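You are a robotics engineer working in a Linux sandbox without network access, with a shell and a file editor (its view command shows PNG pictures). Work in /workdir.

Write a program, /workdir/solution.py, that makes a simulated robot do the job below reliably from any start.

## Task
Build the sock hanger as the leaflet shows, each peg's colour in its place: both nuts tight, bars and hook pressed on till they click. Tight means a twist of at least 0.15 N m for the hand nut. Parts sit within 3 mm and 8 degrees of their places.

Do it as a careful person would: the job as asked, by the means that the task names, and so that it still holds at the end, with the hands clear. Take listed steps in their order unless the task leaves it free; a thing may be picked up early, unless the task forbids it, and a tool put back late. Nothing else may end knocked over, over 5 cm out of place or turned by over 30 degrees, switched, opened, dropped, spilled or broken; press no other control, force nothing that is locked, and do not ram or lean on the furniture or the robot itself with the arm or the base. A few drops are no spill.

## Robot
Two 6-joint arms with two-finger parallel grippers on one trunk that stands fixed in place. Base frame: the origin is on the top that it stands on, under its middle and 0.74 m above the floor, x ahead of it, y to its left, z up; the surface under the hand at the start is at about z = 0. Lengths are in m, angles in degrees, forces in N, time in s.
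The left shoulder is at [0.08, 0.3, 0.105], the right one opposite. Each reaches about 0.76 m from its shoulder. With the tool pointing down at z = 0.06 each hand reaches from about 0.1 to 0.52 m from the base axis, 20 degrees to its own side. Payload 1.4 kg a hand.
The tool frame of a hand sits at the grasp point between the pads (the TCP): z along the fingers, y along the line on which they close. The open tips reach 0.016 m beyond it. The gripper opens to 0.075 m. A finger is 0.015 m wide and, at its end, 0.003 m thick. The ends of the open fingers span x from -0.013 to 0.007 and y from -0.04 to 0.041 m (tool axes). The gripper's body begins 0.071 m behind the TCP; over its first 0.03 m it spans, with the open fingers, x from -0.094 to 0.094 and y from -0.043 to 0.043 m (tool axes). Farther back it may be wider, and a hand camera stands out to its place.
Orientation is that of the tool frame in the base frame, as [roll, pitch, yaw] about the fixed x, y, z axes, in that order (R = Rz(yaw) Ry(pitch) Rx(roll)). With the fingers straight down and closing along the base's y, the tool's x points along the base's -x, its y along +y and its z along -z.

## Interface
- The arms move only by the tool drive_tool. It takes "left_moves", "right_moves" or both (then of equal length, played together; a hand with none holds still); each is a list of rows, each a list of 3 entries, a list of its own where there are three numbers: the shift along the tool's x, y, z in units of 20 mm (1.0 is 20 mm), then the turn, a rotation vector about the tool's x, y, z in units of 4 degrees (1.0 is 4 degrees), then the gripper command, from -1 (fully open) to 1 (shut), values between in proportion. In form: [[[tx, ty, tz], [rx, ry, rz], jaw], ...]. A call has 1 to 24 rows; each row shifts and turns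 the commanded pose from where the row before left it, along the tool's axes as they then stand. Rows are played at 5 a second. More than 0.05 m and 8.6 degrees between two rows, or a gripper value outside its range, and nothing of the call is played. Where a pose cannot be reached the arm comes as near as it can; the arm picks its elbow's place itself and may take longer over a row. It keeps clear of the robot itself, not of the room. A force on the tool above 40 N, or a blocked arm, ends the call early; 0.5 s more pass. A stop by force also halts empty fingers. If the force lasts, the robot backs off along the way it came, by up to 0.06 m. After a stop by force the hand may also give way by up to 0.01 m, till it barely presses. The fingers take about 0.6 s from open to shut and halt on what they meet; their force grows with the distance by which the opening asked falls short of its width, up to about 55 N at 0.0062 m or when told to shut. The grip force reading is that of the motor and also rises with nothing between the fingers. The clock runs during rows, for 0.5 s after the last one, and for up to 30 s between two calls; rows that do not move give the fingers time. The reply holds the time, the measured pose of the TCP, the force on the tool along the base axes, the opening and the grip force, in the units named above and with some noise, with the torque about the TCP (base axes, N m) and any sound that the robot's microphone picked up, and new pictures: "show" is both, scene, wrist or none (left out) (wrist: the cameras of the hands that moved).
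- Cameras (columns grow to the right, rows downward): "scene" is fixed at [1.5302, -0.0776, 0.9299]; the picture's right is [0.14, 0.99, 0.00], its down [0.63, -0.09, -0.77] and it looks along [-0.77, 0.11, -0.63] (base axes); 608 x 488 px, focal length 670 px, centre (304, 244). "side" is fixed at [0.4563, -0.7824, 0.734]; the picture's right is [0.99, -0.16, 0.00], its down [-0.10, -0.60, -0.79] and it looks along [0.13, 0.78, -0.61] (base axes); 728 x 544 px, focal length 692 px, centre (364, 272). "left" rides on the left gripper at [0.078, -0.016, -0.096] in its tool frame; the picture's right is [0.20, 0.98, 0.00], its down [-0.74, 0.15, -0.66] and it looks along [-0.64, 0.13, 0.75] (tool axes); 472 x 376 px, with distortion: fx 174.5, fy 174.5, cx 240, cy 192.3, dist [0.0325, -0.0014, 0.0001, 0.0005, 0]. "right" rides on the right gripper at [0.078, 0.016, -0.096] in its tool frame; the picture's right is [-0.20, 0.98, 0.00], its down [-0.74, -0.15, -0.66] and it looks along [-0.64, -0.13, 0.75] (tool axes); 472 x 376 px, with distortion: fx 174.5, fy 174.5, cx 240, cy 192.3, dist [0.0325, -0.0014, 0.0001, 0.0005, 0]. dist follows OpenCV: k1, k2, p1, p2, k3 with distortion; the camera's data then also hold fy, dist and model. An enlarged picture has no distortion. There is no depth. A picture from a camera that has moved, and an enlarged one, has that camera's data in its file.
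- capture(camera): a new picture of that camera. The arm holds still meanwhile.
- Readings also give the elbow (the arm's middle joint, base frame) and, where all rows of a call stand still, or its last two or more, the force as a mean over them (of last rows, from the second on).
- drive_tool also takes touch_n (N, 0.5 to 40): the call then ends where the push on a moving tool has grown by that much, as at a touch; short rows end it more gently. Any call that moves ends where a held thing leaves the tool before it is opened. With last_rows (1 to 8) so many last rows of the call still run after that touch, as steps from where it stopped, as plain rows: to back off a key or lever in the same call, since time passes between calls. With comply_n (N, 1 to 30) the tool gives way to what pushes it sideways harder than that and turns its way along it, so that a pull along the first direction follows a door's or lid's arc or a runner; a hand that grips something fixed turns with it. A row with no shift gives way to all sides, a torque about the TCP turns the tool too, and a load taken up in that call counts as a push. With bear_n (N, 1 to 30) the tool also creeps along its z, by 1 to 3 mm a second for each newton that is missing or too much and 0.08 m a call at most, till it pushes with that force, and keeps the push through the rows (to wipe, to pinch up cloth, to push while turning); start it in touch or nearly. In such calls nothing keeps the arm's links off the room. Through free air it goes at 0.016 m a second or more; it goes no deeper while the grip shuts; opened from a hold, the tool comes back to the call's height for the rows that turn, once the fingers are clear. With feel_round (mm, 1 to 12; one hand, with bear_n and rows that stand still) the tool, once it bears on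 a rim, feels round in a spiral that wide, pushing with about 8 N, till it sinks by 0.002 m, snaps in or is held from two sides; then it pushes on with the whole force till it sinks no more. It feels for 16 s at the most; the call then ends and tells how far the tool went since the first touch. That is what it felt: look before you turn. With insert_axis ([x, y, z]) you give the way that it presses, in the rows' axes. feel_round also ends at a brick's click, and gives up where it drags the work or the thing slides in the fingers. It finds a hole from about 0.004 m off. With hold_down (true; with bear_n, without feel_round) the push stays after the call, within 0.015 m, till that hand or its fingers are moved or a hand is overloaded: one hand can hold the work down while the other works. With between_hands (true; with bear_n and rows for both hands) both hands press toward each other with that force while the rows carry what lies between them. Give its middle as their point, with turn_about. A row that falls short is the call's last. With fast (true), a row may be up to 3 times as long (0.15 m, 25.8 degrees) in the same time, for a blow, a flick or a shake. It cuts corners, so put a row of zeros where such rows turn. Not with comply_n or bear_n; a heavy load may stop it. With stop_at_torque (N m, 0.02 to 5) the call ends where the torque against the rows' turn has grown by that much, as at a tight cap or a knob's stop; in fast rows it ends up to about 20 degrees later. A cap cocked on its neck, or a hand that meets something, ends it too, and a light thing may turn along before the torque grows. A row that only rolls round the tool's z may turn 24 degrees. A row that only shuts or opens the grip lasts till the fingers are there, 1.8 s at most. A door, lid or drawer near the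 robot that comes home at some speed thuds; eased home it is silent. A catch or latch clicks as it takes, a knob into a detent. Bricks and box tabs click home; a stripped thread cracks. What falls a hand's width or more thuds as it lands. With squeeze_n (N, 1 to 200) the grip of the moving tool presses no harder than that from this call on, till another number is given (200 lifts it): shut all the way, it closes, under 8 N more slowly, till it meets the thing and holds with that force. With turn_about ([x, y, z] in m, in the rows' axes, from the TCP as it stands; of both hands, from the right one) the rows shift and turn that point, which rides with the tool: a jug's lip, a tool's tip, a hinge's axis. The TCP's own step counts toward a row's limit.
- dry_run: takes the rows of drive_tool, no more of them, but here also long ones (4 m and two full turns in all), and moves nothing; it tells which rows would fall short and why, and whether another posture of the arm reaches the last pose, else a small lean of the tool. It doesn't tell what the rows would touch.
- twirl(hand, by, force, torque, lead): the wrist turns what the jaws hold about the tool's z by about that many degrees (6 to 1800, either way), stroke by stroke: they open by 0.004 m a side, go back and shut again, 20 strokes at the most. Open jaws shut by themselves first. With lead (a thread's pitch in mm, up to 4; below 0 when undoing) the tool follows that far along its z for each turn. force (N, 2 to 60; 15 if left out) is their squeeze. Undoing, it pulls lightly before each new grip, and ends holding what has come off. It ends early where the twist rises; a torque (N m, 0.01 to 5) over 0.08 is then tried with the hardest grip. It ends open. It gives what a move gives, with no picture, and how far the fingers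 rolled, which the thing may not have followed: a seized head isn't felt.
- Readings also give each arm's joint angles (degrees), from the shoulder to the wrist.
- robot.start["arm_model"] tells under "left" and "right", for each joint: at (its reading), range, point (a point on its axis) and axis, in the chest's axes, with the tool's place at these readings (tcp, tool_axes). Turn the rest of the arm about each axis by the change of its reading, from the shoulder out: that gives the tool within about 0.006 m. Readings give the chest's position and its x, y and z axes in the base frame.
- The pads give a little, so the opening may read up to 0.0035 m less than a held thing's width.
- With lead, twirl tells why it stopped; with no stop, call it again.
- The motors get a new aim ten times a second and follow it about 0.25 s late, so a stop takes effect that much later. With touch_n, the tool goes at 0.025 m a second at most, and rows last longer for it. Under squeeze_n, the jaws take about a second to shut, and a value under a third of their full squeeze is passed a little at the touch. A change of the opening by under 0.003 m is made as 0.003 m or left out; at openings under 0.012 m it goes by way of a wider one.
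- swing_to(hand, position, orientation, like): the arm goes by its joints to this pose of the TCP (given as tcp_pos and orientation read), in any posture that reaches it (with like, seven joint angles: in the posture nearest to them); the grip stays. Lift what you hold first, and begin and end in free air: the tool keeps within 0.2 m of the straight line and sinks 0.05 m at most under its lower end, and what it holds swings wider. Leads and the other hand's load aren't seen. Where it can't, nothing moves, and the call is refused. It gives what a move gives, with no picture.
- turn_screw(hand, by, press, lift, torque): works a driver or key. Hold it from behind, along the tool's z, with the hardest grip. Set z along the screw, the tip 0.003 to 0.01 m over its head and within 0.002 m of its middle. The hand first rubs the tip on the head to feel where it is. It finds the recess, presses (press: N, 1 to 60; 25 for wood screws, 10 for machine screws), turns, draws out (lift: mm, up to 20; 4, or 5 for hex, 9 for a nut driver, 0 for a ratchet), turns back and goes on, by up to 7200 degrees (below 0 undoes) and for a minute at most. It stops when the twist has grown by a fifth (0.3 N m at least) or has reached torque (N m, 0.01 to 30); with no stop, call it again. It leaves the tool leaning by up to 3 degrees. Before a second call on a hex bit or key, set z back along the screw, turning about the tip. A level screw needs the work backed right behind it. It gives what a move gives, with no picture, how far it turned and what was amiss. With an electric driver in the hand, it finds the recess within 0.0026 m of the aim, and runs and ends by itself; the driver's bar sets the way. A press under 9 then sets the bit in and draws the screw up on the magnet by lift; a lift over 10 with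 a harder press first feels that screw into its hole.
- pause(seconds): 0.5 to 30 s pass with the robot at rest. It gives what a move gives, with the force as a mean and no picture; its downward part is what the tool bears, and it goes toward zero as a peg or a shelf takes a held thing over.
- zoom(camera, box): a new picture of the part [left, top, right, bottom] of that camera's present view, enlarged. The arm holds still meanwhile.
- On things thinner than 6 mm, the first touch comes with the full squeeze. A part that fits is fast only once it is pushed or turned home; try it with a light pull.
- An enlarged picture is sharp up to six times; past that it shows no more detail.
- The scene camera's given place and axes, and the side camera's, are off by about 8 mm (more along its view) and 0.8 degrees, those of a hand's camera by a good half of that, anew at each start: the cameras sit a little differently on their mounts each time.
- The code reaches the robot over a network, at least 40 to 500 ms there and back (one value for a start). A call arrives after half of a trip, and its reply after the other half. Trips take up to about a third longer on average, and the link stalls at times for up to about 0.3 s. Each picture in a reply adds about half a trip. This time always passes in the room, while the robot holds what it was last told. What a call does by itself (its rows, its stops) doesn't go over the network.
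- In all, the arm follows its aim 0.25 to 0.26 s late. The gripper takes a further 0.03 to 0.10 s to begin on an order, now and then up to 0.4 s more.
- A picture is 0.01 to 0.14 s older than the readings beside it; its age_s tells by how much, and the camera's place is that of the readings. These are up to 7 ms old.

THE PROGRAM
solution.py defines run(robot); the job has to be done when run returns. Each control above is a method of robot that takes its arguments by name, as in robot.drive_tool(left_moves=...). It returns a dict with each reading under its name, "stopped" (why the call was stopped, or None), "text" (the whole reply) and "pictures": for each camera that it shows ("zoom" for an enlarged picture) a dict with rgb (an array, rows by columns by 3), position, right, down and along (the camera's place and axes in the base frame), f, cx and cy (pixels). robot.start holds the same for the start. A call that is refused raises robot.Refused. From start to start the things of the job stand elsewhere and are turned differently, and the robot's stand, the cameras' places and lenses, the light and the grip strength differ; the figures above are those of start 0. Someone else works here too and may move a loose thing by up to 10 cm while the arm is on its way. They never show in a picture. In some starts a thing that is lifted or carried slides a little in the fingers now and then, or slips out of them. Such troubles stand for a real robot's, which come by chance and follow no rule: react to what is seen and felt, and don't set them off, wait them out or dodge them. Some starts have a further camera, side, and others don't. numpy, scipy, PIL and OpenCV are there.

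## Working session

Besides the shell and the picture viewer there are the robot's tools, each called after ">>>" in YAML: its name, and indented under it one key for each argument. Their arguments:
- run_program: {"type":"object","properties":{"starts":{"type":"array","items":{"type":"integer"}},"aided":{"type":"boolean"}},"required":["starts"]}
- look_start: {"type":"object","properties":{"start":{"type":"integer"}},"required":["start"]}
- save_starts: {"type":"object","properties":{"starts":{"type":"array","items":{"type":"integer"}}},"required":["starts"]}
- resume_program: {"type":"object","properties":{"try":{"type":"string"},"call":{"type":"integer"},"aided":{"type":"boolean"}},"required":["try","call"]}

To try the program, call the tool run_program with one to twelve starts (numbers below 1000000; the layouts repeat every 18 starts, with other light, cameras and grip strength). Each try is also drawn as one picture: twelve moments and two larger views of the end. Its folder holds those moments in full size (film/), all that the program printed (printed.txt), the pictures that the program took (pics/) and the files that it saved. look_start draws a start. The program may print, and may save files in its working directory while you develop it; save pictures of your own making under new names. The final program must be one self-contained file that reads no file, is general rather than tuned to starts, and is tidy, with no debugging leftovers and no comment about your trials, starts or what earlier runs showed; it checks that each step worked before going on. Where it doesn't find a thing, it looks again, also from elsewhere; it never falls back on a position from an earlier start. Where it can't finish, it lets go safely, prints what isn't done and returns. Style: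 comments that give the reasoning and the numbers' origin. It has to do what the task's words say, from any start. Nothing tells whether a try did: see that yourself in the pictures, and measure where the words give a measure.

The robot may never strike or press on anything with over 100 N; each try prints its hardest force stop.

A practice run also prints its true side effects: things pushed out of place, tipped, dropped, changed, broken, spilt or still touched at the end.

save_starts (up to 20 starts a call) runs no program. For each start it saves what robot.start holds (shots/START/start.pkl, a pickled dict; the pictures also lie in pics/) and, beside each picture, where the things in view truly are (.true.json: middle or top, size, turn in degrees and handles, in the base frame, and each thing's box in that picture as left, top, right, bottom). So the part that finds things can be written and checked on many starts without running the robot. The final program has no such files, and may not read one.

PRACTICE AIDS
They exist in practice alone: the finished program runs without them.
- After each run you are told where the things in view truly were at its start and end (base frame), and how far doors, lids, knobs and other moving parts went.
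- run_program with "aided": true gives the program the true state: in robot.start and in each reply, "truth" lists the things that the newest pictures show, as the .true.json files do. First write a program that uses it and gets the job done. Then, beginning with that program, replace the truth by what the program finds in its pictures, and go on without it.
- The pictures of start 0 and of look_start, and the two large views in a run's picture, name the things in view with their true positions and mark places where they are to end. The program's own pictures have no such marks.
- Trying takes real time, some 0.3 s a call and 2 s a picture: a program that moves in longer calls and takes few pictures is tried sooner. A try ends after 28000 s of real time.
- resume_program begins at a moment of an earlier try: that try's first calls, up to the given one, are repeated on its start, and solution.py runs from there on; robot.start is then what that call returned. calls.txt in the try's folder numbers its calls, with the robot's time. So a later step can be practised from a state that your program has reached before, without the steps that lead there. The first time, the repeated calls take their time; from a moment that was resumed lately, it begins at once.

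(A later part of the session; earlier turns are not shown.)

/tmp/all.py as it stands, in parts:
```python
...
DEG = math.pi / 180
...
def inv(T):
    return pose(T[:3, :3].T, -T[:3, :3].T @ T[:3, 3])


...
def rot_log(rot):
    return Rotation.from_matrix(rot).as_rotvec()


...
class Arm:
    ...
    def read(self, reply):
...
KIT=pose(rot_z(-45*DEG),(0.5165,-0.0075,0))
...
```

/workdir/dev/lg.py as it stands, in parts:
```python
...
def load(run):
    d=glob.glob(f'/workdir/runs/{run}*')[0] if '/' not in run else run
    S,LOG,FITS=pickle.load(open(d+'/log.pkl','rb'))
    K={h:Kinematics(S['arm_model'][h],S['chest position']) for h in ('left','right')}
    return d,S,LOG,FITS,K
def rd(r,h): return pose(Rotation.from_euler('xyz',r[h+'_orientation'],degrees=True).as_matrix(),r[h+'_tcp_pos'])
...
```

View /workdir/runs/038_start6/film.png

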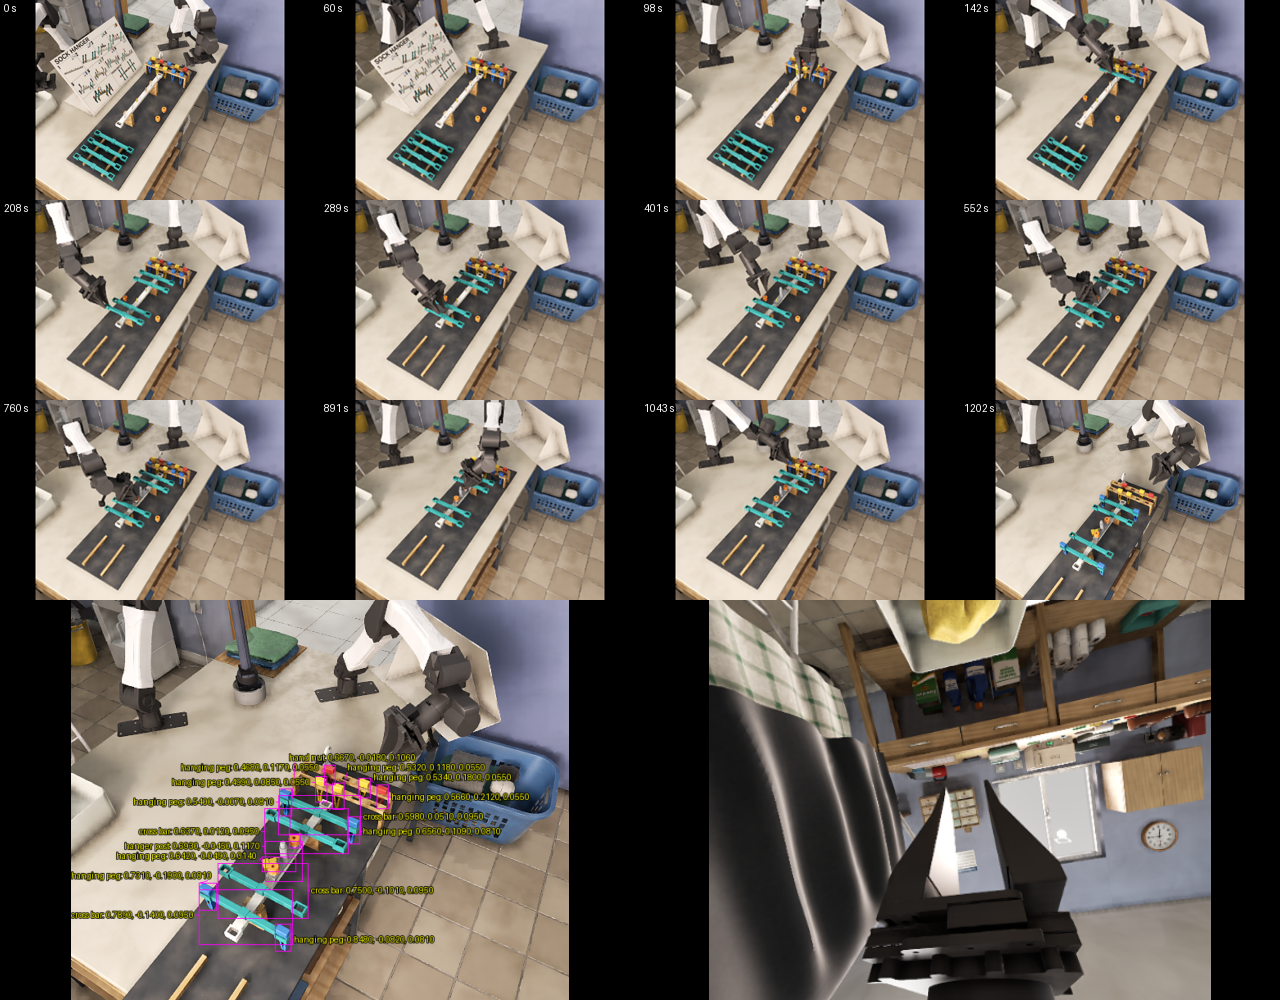

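```bash
cd /workdir && sed -n 525,542p runs/038_start6/trace.txt | cut -c1-220; echo; sed -n 469,503p runs/038_start4/trace.txt | cut -c1-220
cat > dev/calls.py <<'EOF'
"""calls.py RUN lo hi : the moves of a logged run"""
import sys,pickle,glob,numpy as np
np.set_printoptions(precision=1,suppress=True,linewidth=200)
S,LOG,F=pickle.load(open(glob.glob(f'/workdir/runs/{sys.argv[1]}')[0]+'/log.pkl','rb'))
c,s=np.cos(-np.pi/4),np.sin(-np.pi/4); R=np.array([[c,-s,0],[s,c,0],[0,0,1]])
for n,name,kw,r,note in LOG:
    if int(sys.argv[2])<=n<=int(sys.argv[3]):
        if name=='zoom': print(n,'zoom',kw['camera']); continue
        h=kw.get('hand') or ('left' if 'left_moves' in kw else 'right')
        print(n,name[:5],h[0],len(kw.get(h+'_moves',[])),'t%.0f'%r['time'],(np.array(r[h+'_tcp_pos'])-(.5165,-.0075,0))@R*1e3,np.array(r[h+'_joint angles'])[[0,1,3,4,5,6]],'F',np.array(r[h+'_wrist_force'])@R,'w%.1f'%(r[h+'_grip_width']*1e3),(r['stopped'] or '')[:50],r.get('heard',''),[k+str(r[k])[:60] for k in r if 'reach' in k] or '')
EOF
python3 dev/calls.py 038_start6 720 745; python3 dev/calls.py 038_start4 655 672
```

```text
[719 1136s] checkpoint blue
[719 1136s] cpu 7
[719 1136s] plan yellow 4.8 169 [('right', [-272.0, -92.0, 76.0], (71, 89)), ('right', [81.0, 82.0, 105.0], (71, 89))]
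[722 1146s] fit 228 0.83/526 right:2.2,0.2 yellow:1.4,0.1(0.67/9) cpu0.2
[724 1148s] fit 229 0.82/466 right:0.5,0.2 cpu0.1
[725 1150s]   grip [ 0.23 -0.18 -0.15]
[730 1156s] fit 230 0.28/724 right:2.1,0.4 cam:1.6,0.0 yellow:0.9,6.6(0.88/144) bar:0.3,0.0(0.24/148) spine:1.9,0.3(0.40/58) cpu0.2
[733 1158s] fit 231 0.26/709 right:1.8,0.3 cam:0.8,0.0 yellow:0.3,0.5(0.91/128) bar:0.2,0.3(0.22/157) spine:0.4,1.3(0.38/50) cpu0.2
[733 1158s]   over [0.05 1.88 3.5 ] aside [0. 0.] roll 1.6
[736 1160s] fit 232 0.28/615 right:0.7,0.2 cam:0.4,0.0 yellow:0.2,0.5(0.94/97) bar:0.2,0.0(0.18/174) spine:1.7,1.9(0.32/65) cpu0.2
[736 1160s]   peck [ -0.97  -0.93 -12.97] seen [ -1.03  -2.4  -12.31] [ 0.73  0.42 -0.39] base [ 0.05  0.72  1.49 -1.91 -0.14  0.08]
[737 1163s]   down [ 1.69 -1.09  3.42 -0.27  0.14 -0.33] [-2.4 -1.1  1.1]
[741 1166s] fit 233 0.11/688 right:6.6,0.9 cam:0.3,0.0 yellow:7.5,1.6(0.26/62) spine:0.9,3.4(0.16/98) cpu0.2
[741 1166s] yellow [-0.87  0.76 -7.46  1.21 -1.02 -0.43] spine [ 0.36  1.04 -0.34 -1.72 -0.03 -0.14]
[741 1166s] TROUBLE the yellow is not where it was left
[744 1169s] fit 234 0.11/570 cam:0.4,0.0 cpu0.1
[745 1169s] fit 235 0.12/713 cam:1.1,0.1 cpu0.1
[745 1169s] fit 236 0.00/0 yellow:0.0,0.0(0.00/0) cpu0.0

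[631 1004s] checkpoint nut2
[631 1004s] cpu 7
[631 1004s] plan blue 6.9 162 [('right', [-228.0, -92.0, 76.0], (71, 89)), ('right', [134.0, 81.0, 109.0], (72, 90))]
[634 1014s] fit 215 0.83/526 right:2.2,0.5 blue:1.1,0.2(0.43/7) cpu0.1
[636 1016s] fit 216 0.79/496 right:1.2,0.1 cpu0.1
[638 1018s]   grip [-1.48 -0.18  0.93]
[643 1026s] fit 217 0.38/617 right:3.3,0.3 cam:0.8,0.0 blue:1.8,7.8(0.97/145) bar:0.1,0.1(0.29/141) spine:1.9,1.5(0.00/74) cpu0.2
[646 1028s] fit 218 0.37/568 right:1.2,0.4 cam:0.4,0.0 blue:0.5,0.6(0.94/124) bar:0.3,0.1(0.40/170) spine:0.6,2.8(0.03/61) cpu0.2
[646 1028s]   over [ 2.54  0.32 -3.3 ] aside [0. 0.] roll 6.1
[649 1029s] fit 219 0.49/424 right:1.9,0.8 cam:1.3,0.0 blue:0.8,0.6(0.95/139) bar:0.2,0.4(0.36/165) spine:2.7,3.4(0.00/67) cpu0.2
[649 1029s]   peck [ 2.75 -1.71 -0.33] seen [ 0.42 -2.82  4.63] [ 3.71 -0.08 -0.08] base [-0.39 -1.43  2.23 -3.43 -0.03 -0.  ]
[652 1031s] fit 220 0.41/589 right:2.0,0.4 cam:1.3,0.0 blue:0.7,0.3(0.96/145) bar:0.1,0.0(0.43/164) spine:0.4,0.3(0.02/65) cpu0.2
[652 1031s]   over [-1.26  0.72 11.37] aside [-0.25  1.69] roll 5.9
[655 1033s] fit 221 0.48/423 right:1.5,0.6 cam:0.8,0.0 blue:0.3,0.6(0.95/141) bar:0.1,0.4(0.34/161) spine:2.6,3.3(0.02/66) cpu0.2
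[655 1033s]   peck [-0.29  0.32  2.96] seen [-0.3   0.98  5.56] [ 4.28 -0.29 -0.87] base [ 0.03 -0.24  2.6  -3.33  0.03  0.06]
[658 1034s] fit 222 0.35/604 right:1.3,0.4 cam:1.1,0.0 blue:0.3,0.2(0.95/141) bar:0.2,0.4(0.28/181) spine:1.1,4.7(0.03/71) cpu0.2
[658 1034s]   over [0.51 2.12 9.76] aside [-0.1  1.2] roll 1.2
[661 1036s] fit 223 0.47/426 right:2.2,0.6 cam:0.2,0.0 blue:0.9,0.5(0.92/141) bar:0.1,0.2(0.30/169) spine:0.7,1.6(0.02/56) cpu0.2
[661 1036s]   peck [-2.19 -0.76  5.19] seen [-1.2  -0.72  0.9 ] [-0.48 -0.55  0.33] base [ 0.22  0.6  -0.32  1.57 -0.37  0.06]
[664 1038s] fit 224 0.34/556 right:0.5,0.6 cam:0.3,0.0 blue:0.6,0.4(0.95/128) bar:0.1,0.3(0.29/161) spine:0.7,1.1(0.02/60) cpu0.2
[664 1038s]   over [0.66 2.54 3.84] aside [0.38 1.49] roll 2.2
[667 1040s] fit 225 0.52/400 right:2.5,0.8 cam:0.4,0.0 blue:0.9,0.4(0.96/128) bar:0.1,0.1(0.41/166) spine:1.1,0.1(0.03/58) cpu0.2
[667 1040s]   peck [ 1.23  0.11 -3.93] seen [ 1.51 -1.59 -3.39] [0.51 0.17 0.49] base [-0.2  -1.11  0.05  0.01 -0.11 -0.01]
[668 1042s] STOPPED drive_tool stopped in row 6 (right hand): the force on the tool passed its limit at 40 N (the readings are from after the stop); the commanded pose is now the measured one
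[668 1042s]   down [-3.32 -0.51 39.9   1.37  0.83  0.1 ] [ 0.9 -0.3  1.2]
[670 1044s] EXTRA {'heard': 'thud'}
[673 1045s] fit 226 0.31/536 right:1.4,0.7 cam:0.2,0.1 blue:4.8,4.6(0.38/69) spine:1.7,1.6(0.02/62) cpu0.2
[673 1045s] blue [-0.18  1.94 -4.35  4.47 -0.37 -1.08] spine [ 0.63 -0.26 -2.36  3.84 -0.2   0.34]
[673 1045s] plan blue 7.9 56 [('right', [135.0, 84.0, 100.0], (78, 89)), ('right', [135.0, 81.0, 108.0], (74, 91))]
[675 1048s] fit 227 0.25/244 right:2.2,0.7 spine:0.9,0.5(0.28/82) cpu0.1
[677 1049s] fit 228 0.15/179 right:1.7,0.3 cpu0.1
[683 1055s]   grip [ 1.57 -2.3   6.43]
[684 1056s] TROUBLE the jaws did not close on the blue
[687 1058s] fit 229 0.16/464 cam:1.3,0.1 cpu0.1
[688 1058s] fit 230 0.14/471 cam:1.0,0.0 cpu0.1
720 drive l 12 t1141 [-366.1   36.6  367.4] [  6.3 -25.4  75.9  76.   91.2   1.8] F [0.6 1.3 2.6] w28.1   
721 drive r 24 t1146 [-277.9 -110.7  117.8] [ 77.6   4.6 130.  -22.2 126.2  15.5] F [ 0.8 -0.8  1.6] w28.1   
722 zoom right
723 drive r 3 t1148 [-275.3 -103.5  101.1] [ 76.6   7.8 130.8 -26.3 125.6  15.3] F [-0.5 -0.9  2.8] w28.1   
724 zoom right
725 swing r 0 t1150 [-279.  -103.2   96.6] [ 77.    8.8 131.1 -27.8 125.6  14.6] F [-0.5  1.5  1. ] w28.1   
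726 drive r 1 t1151 [-279.6 -103.4   96.4] [ 77.1   8.9 131.1 -27.9 125.7  14.5] F [ 1.3 -0.2  2.7] w12.2   
727 drive r 5 t1152 [-273.7 -117.7  110. ] [ 76.6   4.4 124.6  -7.7 123.2  14.4] F [  2.5   3.1 -14.2] w12.4   
728 drive r 16 t1156 [ 79.5  68.3 201.7] [22.1 34.4 70.7  3.5 69.9 -6. ] F [-1.  -2.1  1.3] w12.2   
729 zoom right
730 zoom scene
731 swing r 0 t1158 [ 83.5  74.5 183.5] [22.3 40.6 59.  16.2 70.3 -9.1] F [2.1 1.1 0.1] w12.2   
732 zoom right
733 zoom scene
734 swing r 0 t1160 [ 84.4  70.9 166.2] [21.9 39.6 64.6 11.4 69.7 -8.6] F [-1.4 -1.8 -0.4] w12.2   
735 zoom right
736 zoom scene
737 drive r 6 t1163 [ 82.4  72.  124. ] [22.1 40.5 73.2  1.5 69.6 -8.7] F [-0.9 -2.5  1.1] w12.1   
738 drive r 1 t1164 [ 83.2  72.5 124.3] [22.  40.5 73.2  1.2 69.6 -8.7] F [-0.4 -0.3  0.5] w28.1   
739 drive r 3 t1166 [ 78.8  65.8 149. ] [23.5 36.7 73.9  3.8 75.3 -6.3] F [2.8 5.9 1.4] w28.1   
740 zoom right
741 zoom scene
742 drive r 1 t1167 [ 78.5  65.8 148.5] [23.5 36.8 73.9  3.8 75.3 -6.3] F [1.8 3.6 0.9] w28.1   
743 drive r 3 t1169 [ 81.1  58.3 173.8] [22.9 34.6 71.8  7.8 75.  -6.4] F [-0.1  0.7 -2. ] w28.1   
744 zoom scene
745 zoom side
655 zoom side
656 swing r 0 t1034 [138.8  56.5 180.6] [ 13.   38.5  77.7 -17.1  55.1  -1.2] F [-0.2  0.5 -3.2] w11.9   
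657 zoom right
658 zoom side
659 swing r 0 t1036 [136.5  65.1 177. ] [13.9 40.7 71.7 -9.6 55.7 -4.1] F [-1.4 -4.   0.5] w11.9   
660 zoom right
661 zoom side
662 swing r 0 t1038 [136.3  63.4 178. ] [13.8 40.9 69.9 -6.2 55.5 -4. ] F [ 2.8  4.  -1.6] w11.9   
663 zoom right
664 zoom side
665 swing r 0 t1040 [137.2  63.2 169.6] [ 13.6  40.9  73.3 -11.6  55.1  -2.9] F [0.8 1.9 1.6] w11.9   
666 zoom right
667 zoom side
668 drive r 7 t1042 [131.   65.1 155.2] [ 14.   41.4  76.9 -17.1  55.   -1.7] F [0.8 0.4 1.2] w11.9 stopped in row 6 (right hand): the force on the to  
669 swing r 0 t1043 [131.1  65.1 155.6] [ 14.   41.4  76.9 -17.   55.   -1.7] F [-0.6 -1.6 -1.4] w11.9   
670 drive r 1 t1044 [130.7  65.6 155.6] [ 14.1  41.4  76.8 -17.   55.   -1.7] F [-0.8 -2.3 -1.9] w27.9  thud 
671 drive r 3 t1045 [130.8  53.5 183.8] [ 14.5  35.7  80.4 -16.   60.2   0.3] F [ 3.6  4.7 -0.5] w27.9   
672 zoom right
```

```bash
cd /workdir && cat > dev/t12.py <<'EOF'
exec(open('/workdir/dev/lg.py').read())
for run in sys.argv[1:]:
    d,S,LOG,FITS,K=load('/workdir/runs/'+run)
    for i,(n,name,kw,r,note) in enumerate(LOG[:-1]):
        if kw.get('squeeze_n')==200:
            h='left' if 'left_moves' in kw else 'right'
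            A=rd(r,h); B=rd(LOG[i+1][3],h); p=(inv(KIT)@A)[:3,3]*1e3
            if p[0]<-190 and p[0]>-300 and 80<p[2]<110:
                P=rd(LOG[i-1][3],h) if LOG[i-1][1]!='zoom' else A
                print(run[-2:],n,h[0],p,'tilt',round(math.degrees(math.acos(-A[2,2]))),'w%.1f'%(r[h+'_grip_width']*1e3),'shut',(A-P)[:3,3]@KIT[:3,:3]*1e3,'lift',(B-A)[:3,3]@KIT[:3,:3]*1e3,rot_log((B@inv(A))[:3,:3])@KIT[:3,:3]/DEG,np.array(LOG[i+1][3][h+'_wrist_force'])@KIT[:3,:3])
EOF
python3 dev/t12.py 038_start2 038_start3 038_start11 038_start6 038_start4 | sed 's/  */ /g'
```

```text
t2 603 l [-278.11 -1.48 100.2 ] tilt 73 w23.2 shut [-0.14 0.42 0. ] lift [-0.07 -1.63 66.3 ] [ 0.28 -0.25 -0.25] [ 1.34 1.34 -2.4 ]
t2 625 r [-227.26 -97.16 97.2 ] tilt 41 w12.0 shut [-0.07 0.07 -0.4 ] lift [ 0.99 -0.71 69.6 ] [0.51 0.2 0.1 ] [ 0.21 0.78 -2.2 ]
t2 651 r [-225.14 39.46 98.2 ] tilt 51 w12.0 shut [0.99 0.14 0.2 ] lift [ 1.48 -2.19 64.8 ] [-0.3 -0.05 0.12] [ 0.92 -4.03 -1.2 ]
t2 673 l [-226.06 80.54 99.4 ] tilt 47 w12.2 shut [-0.64 -0.07 -1.7 ] lift [-1.2 -0.07 67.1 ] [0.1 0.07 0.07] [-1.84 -0.42 -2.6 ]
t2 695 r [-274.36 -99.84 95.2 ] tilt 59 w12.0 shut [ 0.07 -0.07 0. ] lift [ 1.13 0.28 65.9 ] [-0.09 0.16 -0.04] [ 0. 0.28 -2.9 ]
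t2 716 r [-227.41 -56.57 99.4 ] tilt 38 w12.0 shut [ 0.14 -0. -0.5 ] lift [ 1.91 -3.89 62.6 ] [ 0.1 -0. -0. ] [ 1.63 -3.04 -2.6 ]
t2 738 r [-229.03 -10.82 97.1 ] tilt 41 w12.0 shut [-1.34 0.78 -0.2 ] lift [ 1.56 -1.27 61.1 ] [-0.61 -0.2 0. ] [ 0.71 -3.96 -2.6 ]
t2 760 r [-272.24 34.93 97.4 ] tilt 50 w12.0 shut [ 0.35 0.21 -0.9 ] lift [ 1.77 -1.34 66.7 ] [-0. -0.06 -0.08] [ 1.27 -4.95 -2.1 ]
t2 781 r [-273.72 -57.06 94. ] tilt 56 w12.0 shut [-1.56 0. -0.1 ] lift [ 3.25 -1.13 68.4 ] [-0.1 0.06 -0.02] [ 1.63 -1.06 -1.5 ]
t2 814 r [-272.52 81.6 96.6 ] tilt 59 w12.2 shut [-0.57 0.14 -0.9 ] lift [ 1.13 0.28 66.2 ] [-0.02 -0.1 0.13] [ 2.76 -7.42 -1.7 ]
t3 745 l [-228.32 90.86 88.6 ] tilt 43 w12.0 shut [ 0.07 -0.07 -0.3 ] lift [ 0.35 0.49 61.2 ] [-0.27 0.53 0.17] [-1.27 0. -1.7 ]
t3 896 l [-272.59 87.04 85.8 ] tilt 45 w12.2 shut [ 0.28 -1.27 -3. ] lift [-0.92 -0.07 62.2 ] [-0.06 0.5 0.2 ] [-1.56 0.28 -1.9 ]
11 674 l [-281.36 -2.05 92.6 ] tilt 72 w23.1 shut [ 0.14 -1.13 -0.5 ] lift [-0.14 0.99 67.1 ] [0.22 0.1 0.36] [ 0.85 -0. -2.2 ]
11 697 r [-239.71 -99.56 104.2 ] tilt 43 w12.2 shut [0.35 0.21 0.1 ] lift [-0.42 -0.14 67.9 ] [0. 0.07 0.17] [ 0.21 0.35 -2.5 ]
11 718 r [-238.44 35.21 103.6 ] tilt 53 w11.9 shut [ 0.28 -0.28 -1. ] lift [ 0.71 -0.99 60. ] [-0.8 -0.04 0.22] [ 0.99 -3.54 -0.9 ]
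11 740 l [-232.28 79.55 92.3 ] tilt 43 w11.9 shut [-1.56 0.57 -2.1 ] lift [-0.07 0.07 66.6 ] [ 0. -0.07 0.03] [-1.41 -0.28 -2.5 ]
11 762 r [-285.95 -104.09 102.8 ] tilt 59 w12.2 shut [-1.98 0.14 0.1 ] lift [ 1.2 -0.21 63.1 ] [-0.62 -0.34 0.01] [ 0.21 -0.07 -3. ]
11 783 r [-239.21 -54.8 103.8 ] tilt 41 w11.9 shut [ 0.28 -0. -0.1 ] lift [-0.85 -0.99 63.4 ] [-0.2 -0.07 0.24] [ 2.4 -6.22 -3.2 ]
11 811 r [-240.42 -8.34 103.7 ] tilt 44 w11.9 shut [0. 0.14 0.4 ] lift [ 0.21 -1.06 65.3 ] [0. 0.14 0.04] [ 1.98 -4.53 -2.3 ]
11 832 r [-282.98 36.91 104.3 ] tilt 53 w12.2 shut [-1.34 0.64 -0.4 ] lift [ 0.14 -0.57 63.5 ] [-0.1 0.06 0.08] [ 1.77 -3.89 -1.8 ]
11 853 r [-283.69 -57.13 105. ] tilt 59 w12.2 shut [-0.71 0.14 0.7 ] lift [ 0.64 -1.91 67. ] [-0.2 -0.04 0.11] [ 1.27 -0.42 -2.6 ]
11 875 l [-275.42 79.27 92.8 ] tilt 36 w12.2 shut [-0.14 0. 0.2 ] lift [-0.71 0.28 68.1 ] [ 0.2 -0.32 0.06] [-0.71 -0.99 -1.4 ]
t6 639 r [-235.82 -101.19 95. ] tilt 72 w12.1 shut [-0.14 0. 0.3 ] lift [ 0.35 1.06 68.7 ] [0.01 0.06 0.29] [-0.64 0.64 -2.4 ]
t6 660 r [-278.25 -9.55 101.1 ] tilt 49 w12.1 shut [ 0.14 -0.57 -1.4 ] lift [ 1.63 -1.34 64.7 ] [-0.2 0.01 0. ] [ 2.69 -5.8 -3.8 ]
t6 682 r [-234.9 36.35 104. ] tilt 52 w12.1 shut [-0.78 -0.21 0.7 ] lift [ 1.63 -0.35 64.6 ] [-0. -0.06 -0.08] [-0.78 1.34 -0.1 ]
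t6 704 l [-228.68 88.81 92.9 ] tilt 44 w12.1 shut [0.14 0.42 0. ] lift [-0.85 1.13 64.9 ] [-0.1 0.5 -0.21] [-0.71 -1.27 -2.1 ]
t6 726 r [-279.59 -103.38 96.4 ] tilt 72 w12.2 shut [-0.57 -0.14 -0.2 ] lift [ 5.87 -14.35 13.6 ] [-8.48 -4.04 1.93] [ 2.55 3.11 -14.2 ]
t4 639 r [-230.23 -103.38 89.2 ] tilt 71 w12.2 shut [-0.57 -0.28 -0.2 ] lift [ 5.44 -17.89 10.9 ] [-9.96 -3.61 1.8 ] [ 1.56 4.38 -15.1 ]
```

```bash
cd /workdir && for s in 2 11; do sed -n '/checkpoint back/,$p' runs/038_start$s/trace.txt | grep -v "\] fit" | cut -c1-200 | head -32; done; sed -n '/checkpoint back/,$p' runs/038_start3/trace.txt | grep -v "\] fit" | cut -c1-200 | awk 'NR<12 || NR%4==0' | head -42
```

```text
[852 1272s] checkpoint back
[852 1272s] cpu 15
[852 1272s] plan hook 3.3 96 [('left', [-335.0, -85.0, 8.0], (53, -31)), ('left', [0.0, -1.0, 139.0], (53, -31))]
[858 1285s]   grip [-0.14 -0.3  -0.23]
[866 1294s]   over [-0.64  0.64 -3.41] aside [0. 0.] roll 0.4
[869 1296s]   peck [ 0.11 -0.1  -3.84] seen [ 0.6   0.83 -2.54] [ 0.1  -0.43  0.  ] base [ 0.11 -0.14 -0.48  0.01 -0.03 -0.04]
[873 1299s] hook [-1.1  -0.33  1.05 -0.71  0.5   1.47] spine [ 0.18 -0.39  0.1   0.35  0.03  0.03]
[873 1299s] plan hook 1.8 128 [('left', [-1.0, -1.0, 135.0], (52, 10)), ('left', [-1.0, -1.0, 135.0], (52, 10))]
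[880 1307s]   grip [-0.63  0.2  -0.39]
[882 1309s]   push left 1.5 [-0.19 -0.92 -5.22] [-0.13  0.35 -0.1 ] [-3.9  1.4  0.5] [0.34 1.01 1.   0.78 0.24 0.39]
[883 1310s]   push left 4 [-0.36 -0.25 -8.93] [-0.07  0.11 -0.03] [ 1.4 -0.8  2.7] [ 0.28  0.59  1.6   3.57 -0.53  0.38]
[884 1311s]   push left 7 [  0.23  -0.65 -10.64] [1.16 1.3  0.01] [-2.3  2.1  5.2] [-0.24  3.29  1.32  8.   -0.43  0.49]
[885 1312s]   push left 10 [ -0.38  -1.31 -11.84] [-1.66  0.06 -0.44] [-0.1 -1.9  7.9] [ 0.45  2.88  3.31  9.75  0.2  -0.62]
[886 1312s]   push left 13 [  0.06  -1.64 -12.25] [ 0.85 -1.51 -0.31] [ 4.7 -2.9 13.2] [-0.35  4.07  4.18 13.32 -0.88  0.53]
[887 1314s]   push left 14 [  0.37  -2.   -13.53] [-0.87  1.99 -0.38] [-3.1  1.7 11.9] [ 0.24  5.79  3.78 14.22 -0.2  -0.1 ]
[888 1314s]   push left 15 [ -0.21  -2.06 -13.1 ] [-1.09 -1.47 -0.62] [ 4.2 -2.3 15.4] [ 0.41  4.73  5.3  14.65 -0.08 -0.55]
[889 1315s]   push left 16 [  0.3   -2.15 -13.94] [ 1.04  0.37 -0.43] [-2.6  2.6 14.9] [-0.38  6.61  4.43 16.58 -0.9   0.52]
[890 1316s]   push left 17 [  0.81  -2.36 -14.43] [-1.72  0.96 -0.27] [-3.3  1.5 15.9] [ 0.54  6.97  4.72 17.32  0.21 -0.15]
[891 1317s]   push left 18 [ -0.59  -2.36 -15.49] [-0.15 -1.68 -0.52] [ 4.2 -2.1 18.4] [-0.33  5.8   6.07 17.83 -1.07  0.47]
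[892 1318s]   push left 19 [  0.63  -2.44 -17.85] [ 0.19  1.86 -0.47] [-2.4  1.9 18.2] [-0.25  7.57  5.18 19.1  -0.74  0.38]
[893 1319s] EXTRA {'heard': 'snap'}
[893 1319s]   push left 19.0 [ 0.17 -3.21 -8.84] [-1.43 -1.77 -0.58] [ 0.5 -2.8 20.8] [ 0.64  7.17  5.88 19.11  0.12 -0.42]
[894 1320s]   push left 11.0 [-0.58 -1.28 -3.85] [-0.67 -0.38 -0.29] [-5.2  3.7 11. ] [-0.42  5.28  3.27 11.2  -1.12  0.62]
[895 1321s]   push left 4 [-1.03 -0.42 -2.65] [-0.5  -0.07 -0.07] [-5.1  5.2  3. ] [-0.4   2.47  0.74  3.38 -0.91  0.63]
[896 1322s]   push left 1.5 [-1.47 -0.43 -2.1 ] [-0.07  0.16  0.06] [-4.9  4.6  0. ] [-0.22  1.51  0.05  0.55 -0.41  0.47]
[897 1322s]   push left 0 [-1.96 -0.81 -1.9 ] [-0.31  0.42 -0.18] [-7.2  5.  -2.6] [ 0.22  0.78 -0.67 -0.45 -0.02  0.44]
[902 1326s] tray [-0.19  0.42  0.   -0.    0.01  0.02]
[904 1326s] hook [ 0.22  0.24  0.   -0.63  0.78 -0.01] spine [-0.88 -0.61 -0.41  0.24 -0.1   0.03]
[904 1326s] checkpoint hook
[904 1326s] cpu 5
[905 1331s] checkpoint end
[905 1331s] cpu 0
[913 1387s] checkpoint back
[913 1387s] cpu 3
[913 1387s] plan hook 3.3 96 [('left', [-335.0, -85.0, 8.0], (53, -31)), ('left', [-1.0, -0.0, 139.0], (53, -31))]
[919 1400s]   grip [-0.19 -0.14  1.29]
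[927 1409s]   over [-2.28  0.12  3.01] aside [0. 0.] roll 0.2
[930 1411s]   peck [-0.3   0.74 -9.14] seen [  0.14   0.19 -10.77] [-0.28  0.6   0.14] base [-0.15 -0.04 -0.28 -0.01  0.09 -0.03]
[934 1414s] hook [ 0.14  0.25  1.64 -0.25 -0.06 -0.24] spine [-0.79  0.47 -0.16  0.24  0.1   0.07]
[934 1414s] plan hook 1.7 112 [('left', [-1.0, 1.0, 135.0], (53, 9)), ('left', [-1.0, 1.0, 135.0], (53, 9))]
[939 1421s]   grip [ 0.15  0.65 -0.92]
[941 1423s]   push left 1.5 [-0.38 -0.24 -4.28] [-0.09  0.23 -0.15] [ 1.6 -0.5  3.2] [-0.23  1.22  0.92  0.76 -0.65 -0.44]
[942 1424s]   push left 4 [ -0.78  -0.42 -13.64] [-0.16  0.77  0.01] [ 1.5 -0.6  6.1] [-0.16  1.77  1.6   3.22 -0.53 -0.3 ]
[943 1425s]   push left 7 [ -2.36  -1.1  -16.89] [1.17 2.27 0.23] [-4.   3.6  4.9] [-0.08  3.22  1.55  6.59 -0.31  0.61]
[944 1426s]   push left 10 [ -3.81  -1.58 -20.37] [-1.9   0.93 -0.03] [ 1.1 -1.9  9.6] [ 0.38  2.72  3.03  8.82  0.15 -0.36]
[945 1427s]   push left 13 [ -6.19  -2.21 -24.32] [0.83 0.89 0.08] [ 3.7 -1.2 12.4] [-0.13  3.48  4.51 10.87 -0.7   0.68]
[946 1428s]   push left 14 [ -6.2   -3.01 -25.88] [-0.72  4.14 -0.18] [-4.7  2.7 11.9] [ 0.37  5.64  3.25 12.57 -0.08 -0.25]
[947 1429s]   push left 15 [ -6.99  -3.21 -26.22] [-1.29  0.81 -0.27] [ 2.2 -2.8 13.6] [ 0.47  4.26  4.76 13.06 -0.1  -0.45]
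[948 1430s]   push left 16 [ -7.43  -2.57 -27.92] [ 0.85  3.15 -0.01] [-1.8  1.7 14.2] [-0.23  6.23  4.19 14.35 -0.95  0.77]
[949 1431s]   push left 17 [ -7.42  -3.82 -28.98] [-1.83  4.01 -0.18] [-3.7  0.8 14.3] [ 0.61  6.52  4.37 14.98  0.   -0.34]
[950 1432s]   push left 18 [-10.04  -3.06 -31.17] [-0.17  1.19 -0.17] [ 2.1 -1.9 16.1] [-0.14  5.42  5.05 16.26 -1.09  0.51]
[951 1433s]   push left 19 [ -8.49  -2.36 -30.29] [-0.1   4.94  0.17] [-3.3  1.7 17.6] [-0.16  7.21  4.9  16.74 -0.83  0.79]
[952 1434s]   push left 19.8 [-10.33  -4.5  -33.4 ] [-2.19  2.97 -0.18] [ 2.  -3.9 17.1] [ 0.59  5.77  5.81 17.09 -0.25 -0.23]
[953 1435s]   push left 19.8 [-10.82  -3.06 -33.25] [ 0.68  2.88 -0.07] [ 1.7 -0.3 15.5] [-0.24  5.86  5.76 17.36 -1.02  0.71]
[954 1436s]   push left 19.8 [ -8.8   -4.23 -32.03] [-1.38  5.35 -0.39] [-2.8  1.  17.6] [ 0.5   7.35  5.18 17.18 -0.3  -0.38]
[955 1437s]   push left 19.8 [-10.76  -4.28 -33.24] [-1.08  1.83 -0.22] [ 1.8 -1.7 17.6] [ 0.48  5.87  5.88 17.44 -0.23 -0.23]
[956 1438s]   push left 19.8 [ -9.29  -2.96 -32.24] [ 0.92  4.58 -0.09] [-2.1  2.1 17.5] [-0.07  7.47  5.07 17.71 -0.68  0.48]
[957 1439s]   push left 19.8 [ -8.79  -4.1  -30.45] [-2.17  3.84 -0.21] [-1.4 -2.  13.7] [ 0.6   5.68  5.31 16.41 -0.23 -0.3 ]
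[958 1440s]   push left 19.8 [-11.26  -3.21 -32.87] [0.07 1.94 0.04] [ 2.1 -1.5 16.8] [-0.19  6.03  5.65 17.65 -1.04  0.83]
[959 1441s]   push left 19.8 [ -8.86  -3.94 -31.46] [-0.52  5.31 -0.27] [-4.   1.  17.5] [ 0.4   7.54  4.92 17.48 -0.19  0.49]
[960 1442s]   push left 19.8 [-10.97  -4.32 -33.31] [-1.63  2.47 -0.41] [ 0.9 -2.1 16.7] [ 0.56  5.89  5.77 17.22 -0.27 -0.56]
[961 1443s]   push left 19.8 [ -9.56  -2.34 -30.32] [0.99 3.02 0.16] [-0.1 -1.  14.3] [-0.21  6.01  4.71 17.45 -0.74  0.79]
[962 1444s]   push left 19.8 [ -9.01  -4.21 -31.8 ] [-2.05  5.01 -0.19] [-3.7  0.7 17. ] [ 0.5   7.35  5.33 17.07 -0.35 -0.13]
[963 1445s]   push left 19.8 [-11.34  -2.87 -33.07] [-0.57  1.72  0.02] [ 2.8 -3.2 17.9] [-0.11  5.97  5.79 17.53 -0.98  0.59]
[935 1303s] checkpoint back
[935 1303s] cpu 3
[935 1303s] plan hook 3.4 78 [('left', [-335.0, -85.0, 8.0], (53, -22)), ('left', [-0.0, -1.0, 140.0], (53, -22))]
[940 1314s]   grip [ 0.07 -0.46 -0.45]
[948 1324s]   over [-0.09 -0.25 -1.27] aside [0. 0.] roll 0.7
[951 1325s]   peck [ 0.08  1.7  -7.96] seen [ 0.05  1.24 -7.18] [0.04 0.08 0.02] base [ 0.02  0.05 -0.12  0.03  0.    0.  ]
[955 1328s] hook [-0.23  0.3   0.86 -0.9   0.44 -1.15] spine [-0.66 -0.13  0.26  0.78 -0.11 -0.09]
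[955 1328s] plan hook 1.9 98 [('left', [-1.0, -0.0, 135.0], (56, 17)), ('left', [-1.0, -0.0, 135.0], (56, 17))]
[960 1334s]   grip [0.05 0.02 1.35]
[962 1336s]   push left 1.5 [-0.19  0.26 -3.11] [-0.17 -0.09 -0.11] [-2.3  1.4  0.3] [-0.25  1.19  0.85  0.95 -0.55 -0.31]
[963 1337s]   push left 4 [ 0.03  0.26 -9.54] [-0.02  0.34  0.07] [ 1.9 -1.3  5.9] [-0.12  1.77  2.07  2.84 -0.05 -0.09]
[964 1338s]   push left 7 [  0.2    0.31 -10.24] [1.07 1.04 0.16] [-1.1  1.   7.6] [-0.24  3.3   1.03  7.43 -0.    0.62]
[968 1342s]   push left 15 [ -0.73   2.47 -12.4 ] [-0.23 -1.4   0.44] [ 1.9 -1.8 14.2] [ 0.29  4.67  5.14 13.83  1.92 -0.64]
[972 1346s]   push left 19 [ -0.47   0.9  -14.76] [0.84 1.61 0.19] [-3.9  3.4 18.4] [-0.21  7.86  4.67 17.74  1.05  0.35]
[976 1349s]   push left 20.5 [ -1.58   2.32 -15.37] [ 0.04 -1.76  0.47] [ 2.1 -1.9 20.3] [ 0.18  6.96  6.58 19.08  1.97 -0.33]
[980 1353s]   push left 20.5 [ -0.71   1.61 -20.01] [0.46 2.54 0.11] [-2.3  2.8 19.5] [-0.06  7.86  5.13 18.85  1.95 -0.58]
[984 1356s]   push left 20.5 [ -1.29   0.9  -15.44] [ 0.41 -1.93  0.09] [ 1.8  0.1 20.3] [-0.16  7.01  6.48 19.26  1.34  0.29]
[988 1360s]   push left 12.5 [ -0.03   1.51 -12.83] [ 0.54 -0.08  0.05] [-5.2  3.5 11.9] [ 0.19  5.39  3.36 12.03  1.43 -0.67]
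[992 1364s]   push left 0 [ 0.14 -0.31 -1.04] [ 0.15  0.   -0.1 ] [-2.2  1.2 -1.4] [-0.06 -0.94 -0.77  0.51 -0.28  0.18]
[1005 1373s]   grip [-1.01  0.13 -0.57]
[1010 1378s]   push left 10 [ -0.89   1.84 -11.88] [-1.42  0.23  0.34] [ 3.  -3.9 10.2] [ 0.25  2.74  3.35  8.96  1.42 -0.46]
[1014 1381s]   push left 16 [ -1.77   0.45 -13.75] [1.6  1.02 0.18] [-3.1  2.8 15.6] [-0.24  6.56  4.66 14.33  0.85  0.53]
[1018 1385s]   push left 20 [ -3.39   2.5  -17.18] [-0.76 -0.2   0.51] [-1.6  0.  18.8] [ 0.33  6.92  5.85 18.32  2.24 -0.61]
[1022 1389s]   push left 20.6 [ -2.78   0.71 -22.13] [1.26 2.16 0.28] [-2.2  2.5 19.7] [-0.26  8.    5.44 18.63  1.26  0.56]
[1026 1392s]   push left 20.6 [ -3.26   2.37 -16.97] [-0.51 -0.92  0.42] [ 2.8 -3.  18.9] [ 0.28  7.23  5.95 19.31  2.13 -0.58]
[1030 1396s]   push left 20.6 [ -2.46   0.84 -22.06] [0.87 2.8  0.22] [-4.1  2.7 19.1] [-0.26  7.86  5.71 18.16  1.19  0.47]
[1034 1399s]   push left 4.6 [ -0.43   0.6  -10.78] [-0.01 -0.16  0.17] [-5.7  3.7  4.7] [ 0.15  2.61  1.03  3.63  0.75 -0.18]
[1042 1405s] tray [ 0.09  0.16 -0.   -0.    0.   -0.05]
[1051 1413s]   push left 1.5 [-0.52 -1.26 -5.09] [-0.22  0.32 -0.14] [ 0.2 -0.8  3. ] [-0.04  1.24  0.74  0.77 -0.36 -0.24]
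[1055 1416s]   push left 13 [ -2.09  -0.48 -12.9 ] [ 1.18 -0.7  -0.28] [ 2.5 -2.  14.2] [-0.23  4.21  4.35 11.48  0.13  0.3 ]
[1059 1420s]   push left 17 [ -2.39   1.31 -14.66] [-1.14  1.85  0.45] [-4.1  2.  16.4] [ 0.38  7.11  4.58 15.17  2.06 -0.37]
[1063 1424s]   push left 20.6 [ -3.52   0.52 -20.43] [ 1.55  0.35 -0.07] [ 0.1  0.4 21.9] [-0.3   7.72  6.29 18.47  0.92  0.27]
[1067 1427s]   push left 20.6 [ -3.48   1.93 -16.94] [-0.91  1.27  0.5 ] [-1.6 -0.6 20.2] [ 0.44  7.14  5.85 17.82  2.44 -0.6 ]
[1071 1431s]   push left 20.6 [ -2.98   0.46 -22.24] [ 1.5   1.41 -0.03] [-3.9  4.6 19.7] [-0.31  8.08  5.67 18.68  0.96  0.35]
[1075 1435s]   push left 20.6 [ -3.3    2.01 -17.08] [-0.91  0.51  0.36] [ 0.3 -1.5 20.8] [ 0.39  7.16  6.36 18.24  2.26 -0.68]
[1079 1438s]   push left 4 [ -0.42  -0.   -10.23] [ 0.01  0.01 -0.05] [-4.7  3.9  3.7] [0.22 2.44 0.45 3.7  0.73 0.3 ]
[1088 1443s] hook [ 0.12  0.23  0.12 -0.73  0.46  1.35] spine [-0.26 -0.53 -0.01  0.81 -0.13  0.05]
         ~~^^^^
  File "solution.py", line 2402, in stages
    self.press_home({self.arms[0]: self.bring(self.named('hook', self.tray), ends)})
<run_path>.Trouble: no click was heard
```

```bash
cd /workdir && sed -n '/checkpoint back/,$p' runs/038_start11/trace.txt | grep -v "\] fit" | cut -c1-200 | tail -24; python3 dev/calls.py 038_start11 939 950 | cut -c1-150; grep -E "snap" -A1 runs/038_start*/trace.txt | grep push | awk '{print $1,$4,$5}' | sed 's/runs.038_start//; s/.trace.txt-/ /' | tr '\n' ';'
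```

```text
[986 1466s]   push left 7 [ -3.75   0.29 -17.78] [1.27 2.28 0.15] [-4.6  4.7  5.7] [-0.24  3.53  1.17  6.67  0.11  0.36]
[987 1467s]   push left 10 [ -4.8   -0.66 -20.98] [-1.74  1.5   0.07] [ 2.  -3.1  9.9] [ 0.42  2.3   3.54  7.92  1.06 -0.53]
[988 1468s]   push left 13 [ -8.43  -1.11 -25.08] [ 0.91  0.92 -0.01] [ 1.5  0.6 10.9] [-0.28  3.68  3.81 10.98  0.09  0.52]
[989 1469s]   push left 14 [ -8.37  -2.08 -26.56] [-0.37  4.58 -0.09] [-2.5  0.9 13.2] [ 0.44  5.84  3.12 12.16  1.23 -0.51]
[990 1470s]   push left 15 [ -8.97  -1.85 -26.96] [-1.3   1.56 -0.01] [ 3.3 -4.  13.6] [ 0.42  3.93  5.26 11.88  1.07 -0.38]
[991 1471s]   push left 16 [ -9.53  -1.51 -28.57] [1.15 3.41 0.14] [-2.3  2.4 15.8] [-0.22  6.54  3.91 12.9   0.5   0.7 ]
[992 1472s]   push left 17 [ -9.55  -2.7  -30.09] [-1.62  4.61 -0.06] [-4.5  2.  15.4] [ 0.63  6.54  4.51 14.33  1.4  -0.48]
[993 1473s]   push left 18 [-11.91  -1.64 -31.2 ] [ 0.3   1.88 -0.25] [ 1.8 -0.4 15.7] [-0.14  5.22  5.44 15.19  0.38  0.13]
[994 1474s]   push left 19 [-11.37  -1.73 -32.03] [ 0.54  5.73 -0.01] [-1.6  2.8 18.4] [-0.04  7.34  4.83 16.02  0.92  0.27]
[995 1475s]   push left 20 [-13.1   -3.22 -34.67] [-1.94  3.45 -0.31] [ 1.9 -2.5 17.5] [ 0.52  5.86  5.54 16.94  1.04 -0.55]
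[996 1476s]   push left 20.1 [-13.21  -2.07 -34.01] [ 1.04  3.43 -0.1 ] [-0.2 -0.5 17.4] [-0.22  5.93  5.3  16.9   0.57  0.5 ]
[997 1477s] EXTRA {'heard': 'snap'}
[997 1477s]   push left 20.1 [-11.3   -3.01 -34.14] [-1.12  6.04 -0.03] [-4.3  2.  17.8] [ 0.58  7.49  5.25 16.89  1.55 -0.34]
[998 1478s]   push left 12.1 [ -8.03  -2.35 -17.9 ] [-0.46  1.48 -0.13] [-3.2  0.2 14.3] [ 0.29  4.05  3.71  9.62 -0.06  0.54]
[999 1479s]   push left 4.1 [-4.37 -0.71 -7.1 ] [-0.14  0.18  0.07] [-7.8  3.7 11. ] [ 0.39  3.48  2.41  1.47 -0.23  0.53]
[1000 1480s]   push left 4 [-4.01  0.1  -5.6 ] [-0.14  0.26  0.14] [-5.   4.7  3.6] [0.15 3.05 0.2  3.3  0.1  0.45]
[1001 1481s]   push left 1.5 [-3.09 -0.41 -3.02] [-0.18  0.28  0.05] [-6.7  4.6  0.4] [-0.2   1.87 -0.56  1.02 -0.44  0.45]
[1002 1482s]   push left 0 [-2.43 -0.66 -1.37] [-0.17  0.31 -0.01] [-5.6  4.6 -0.6] [-0.17  1.13 -1.06 -0.28 -0.5   0.4 ]
[1007 1486s] tray [-0.29 -0.22  0.    0.01 -0.    0.  ]
[1009 1486s] hook [-0.19 -0.39  0.38 -0.23  0.06  1.  ] spine [-0.42  0.33 -0.37  0.29  0.07  0.03]
[1009 1486s] checkpoint hook
[1009 1486s] cpu 6
[1010 1492s] checkpoint end
[1010 1492s] cpu 0
939 swing l 0 t1421 [-13.8  -7.3 156.5] [33.4 21.1 86.8 18.  86.6 -0.5] F [2.6 0.6 0.2] w36.0   
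940 drive l 1 t1422 [-13.8  -7.4 156.5] [33.4 21.1 86.8 18.  86.5 -0.5] F [2.3 0.4 0.1] w20.8   
941 swing l 0 t1423 [-13.8  -7.6 152.9] [33.5 21.3 87.1 17.8 86.8 -0.3] F [1.5 0.8 3.2] w20.8   
942 swing l 0 t1424 [-13.5  -7.6 145. ] [33.6 22.  87.6 17.3 87.  -0.2] F [1.5 0.6 6.1] w20.8   
943 swing l 0 t1425 [-14.   -8.3 143.5] [34.2 22.7 86.2 19.2 88.6 -1.1] F [-5.4 -0.3  4.9] w20.8   
944 swing l 0 t1426 [-15.8  -3.8 141.8] [32.6 22.1 87.9 17.3 85.5  0.6] F [ 2.1 -0.6  9.6] w20.8   
945 swing l 0 t1427 [-16.5  -8.8 139.3] [34.  21.5 89.6 15.8 88.  -0.9] F [ 3.5  1.8 12.4] w20.8   
946 swing l 0 t1428 [-16.3  -5.2 138.5] [33.3 24.  84.  22.4 87.  -0.5] F [-5.2 -1.4 11.9] w20.8   
947 swing l 0 t1429 [-17.2  -4.9 138.5] [32.8 21.7 89.2 16.3 85.9  0. ] F [ 3.5 -0.4 13.6] w20.8   
948 swing l 0 t1430 [-16.1  -8.8 137.3] [34.1 23.1 86.3 19.7 88.3 -1.4] F [-2.5 -0.1 14.2] w20.8   
949 swing l 0 t1431 [-16.6  -5.2 137. ] [33.  24.  84.4 22.  86.2  0. ] F [-3.2 -2.1 14.3] w20.8   
950 swing l 0 t1432 [-18.3  -8.6 135.1] [33.7 21.6 90.1 15.8 87.1 -0.8] F [ 2.8  0.1 16.1] w20.8   
11 [213 left 25;11 [271 right 23.7;11 [298 right 20;11 [322 right 10;11 [997 left 20.1;2 [182 right 15;2 [186 left 10;2 [216 right 13;2 [247 right 22;2 [893 left 19.0;3 [240 right 18;3 [252 left 20;3 [290 right 20;3 [319 right 20;4 [199 right 23;4 [206 left 14;4 [241 right 18;4 [263 right 13;6 [195 right 24.8;6 [212 left 24;6 [255 right 25;6 [292 right 26;8 [188 right 19;8 [195 left 15;8 [230 right 18;8 [263 right 25;
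```

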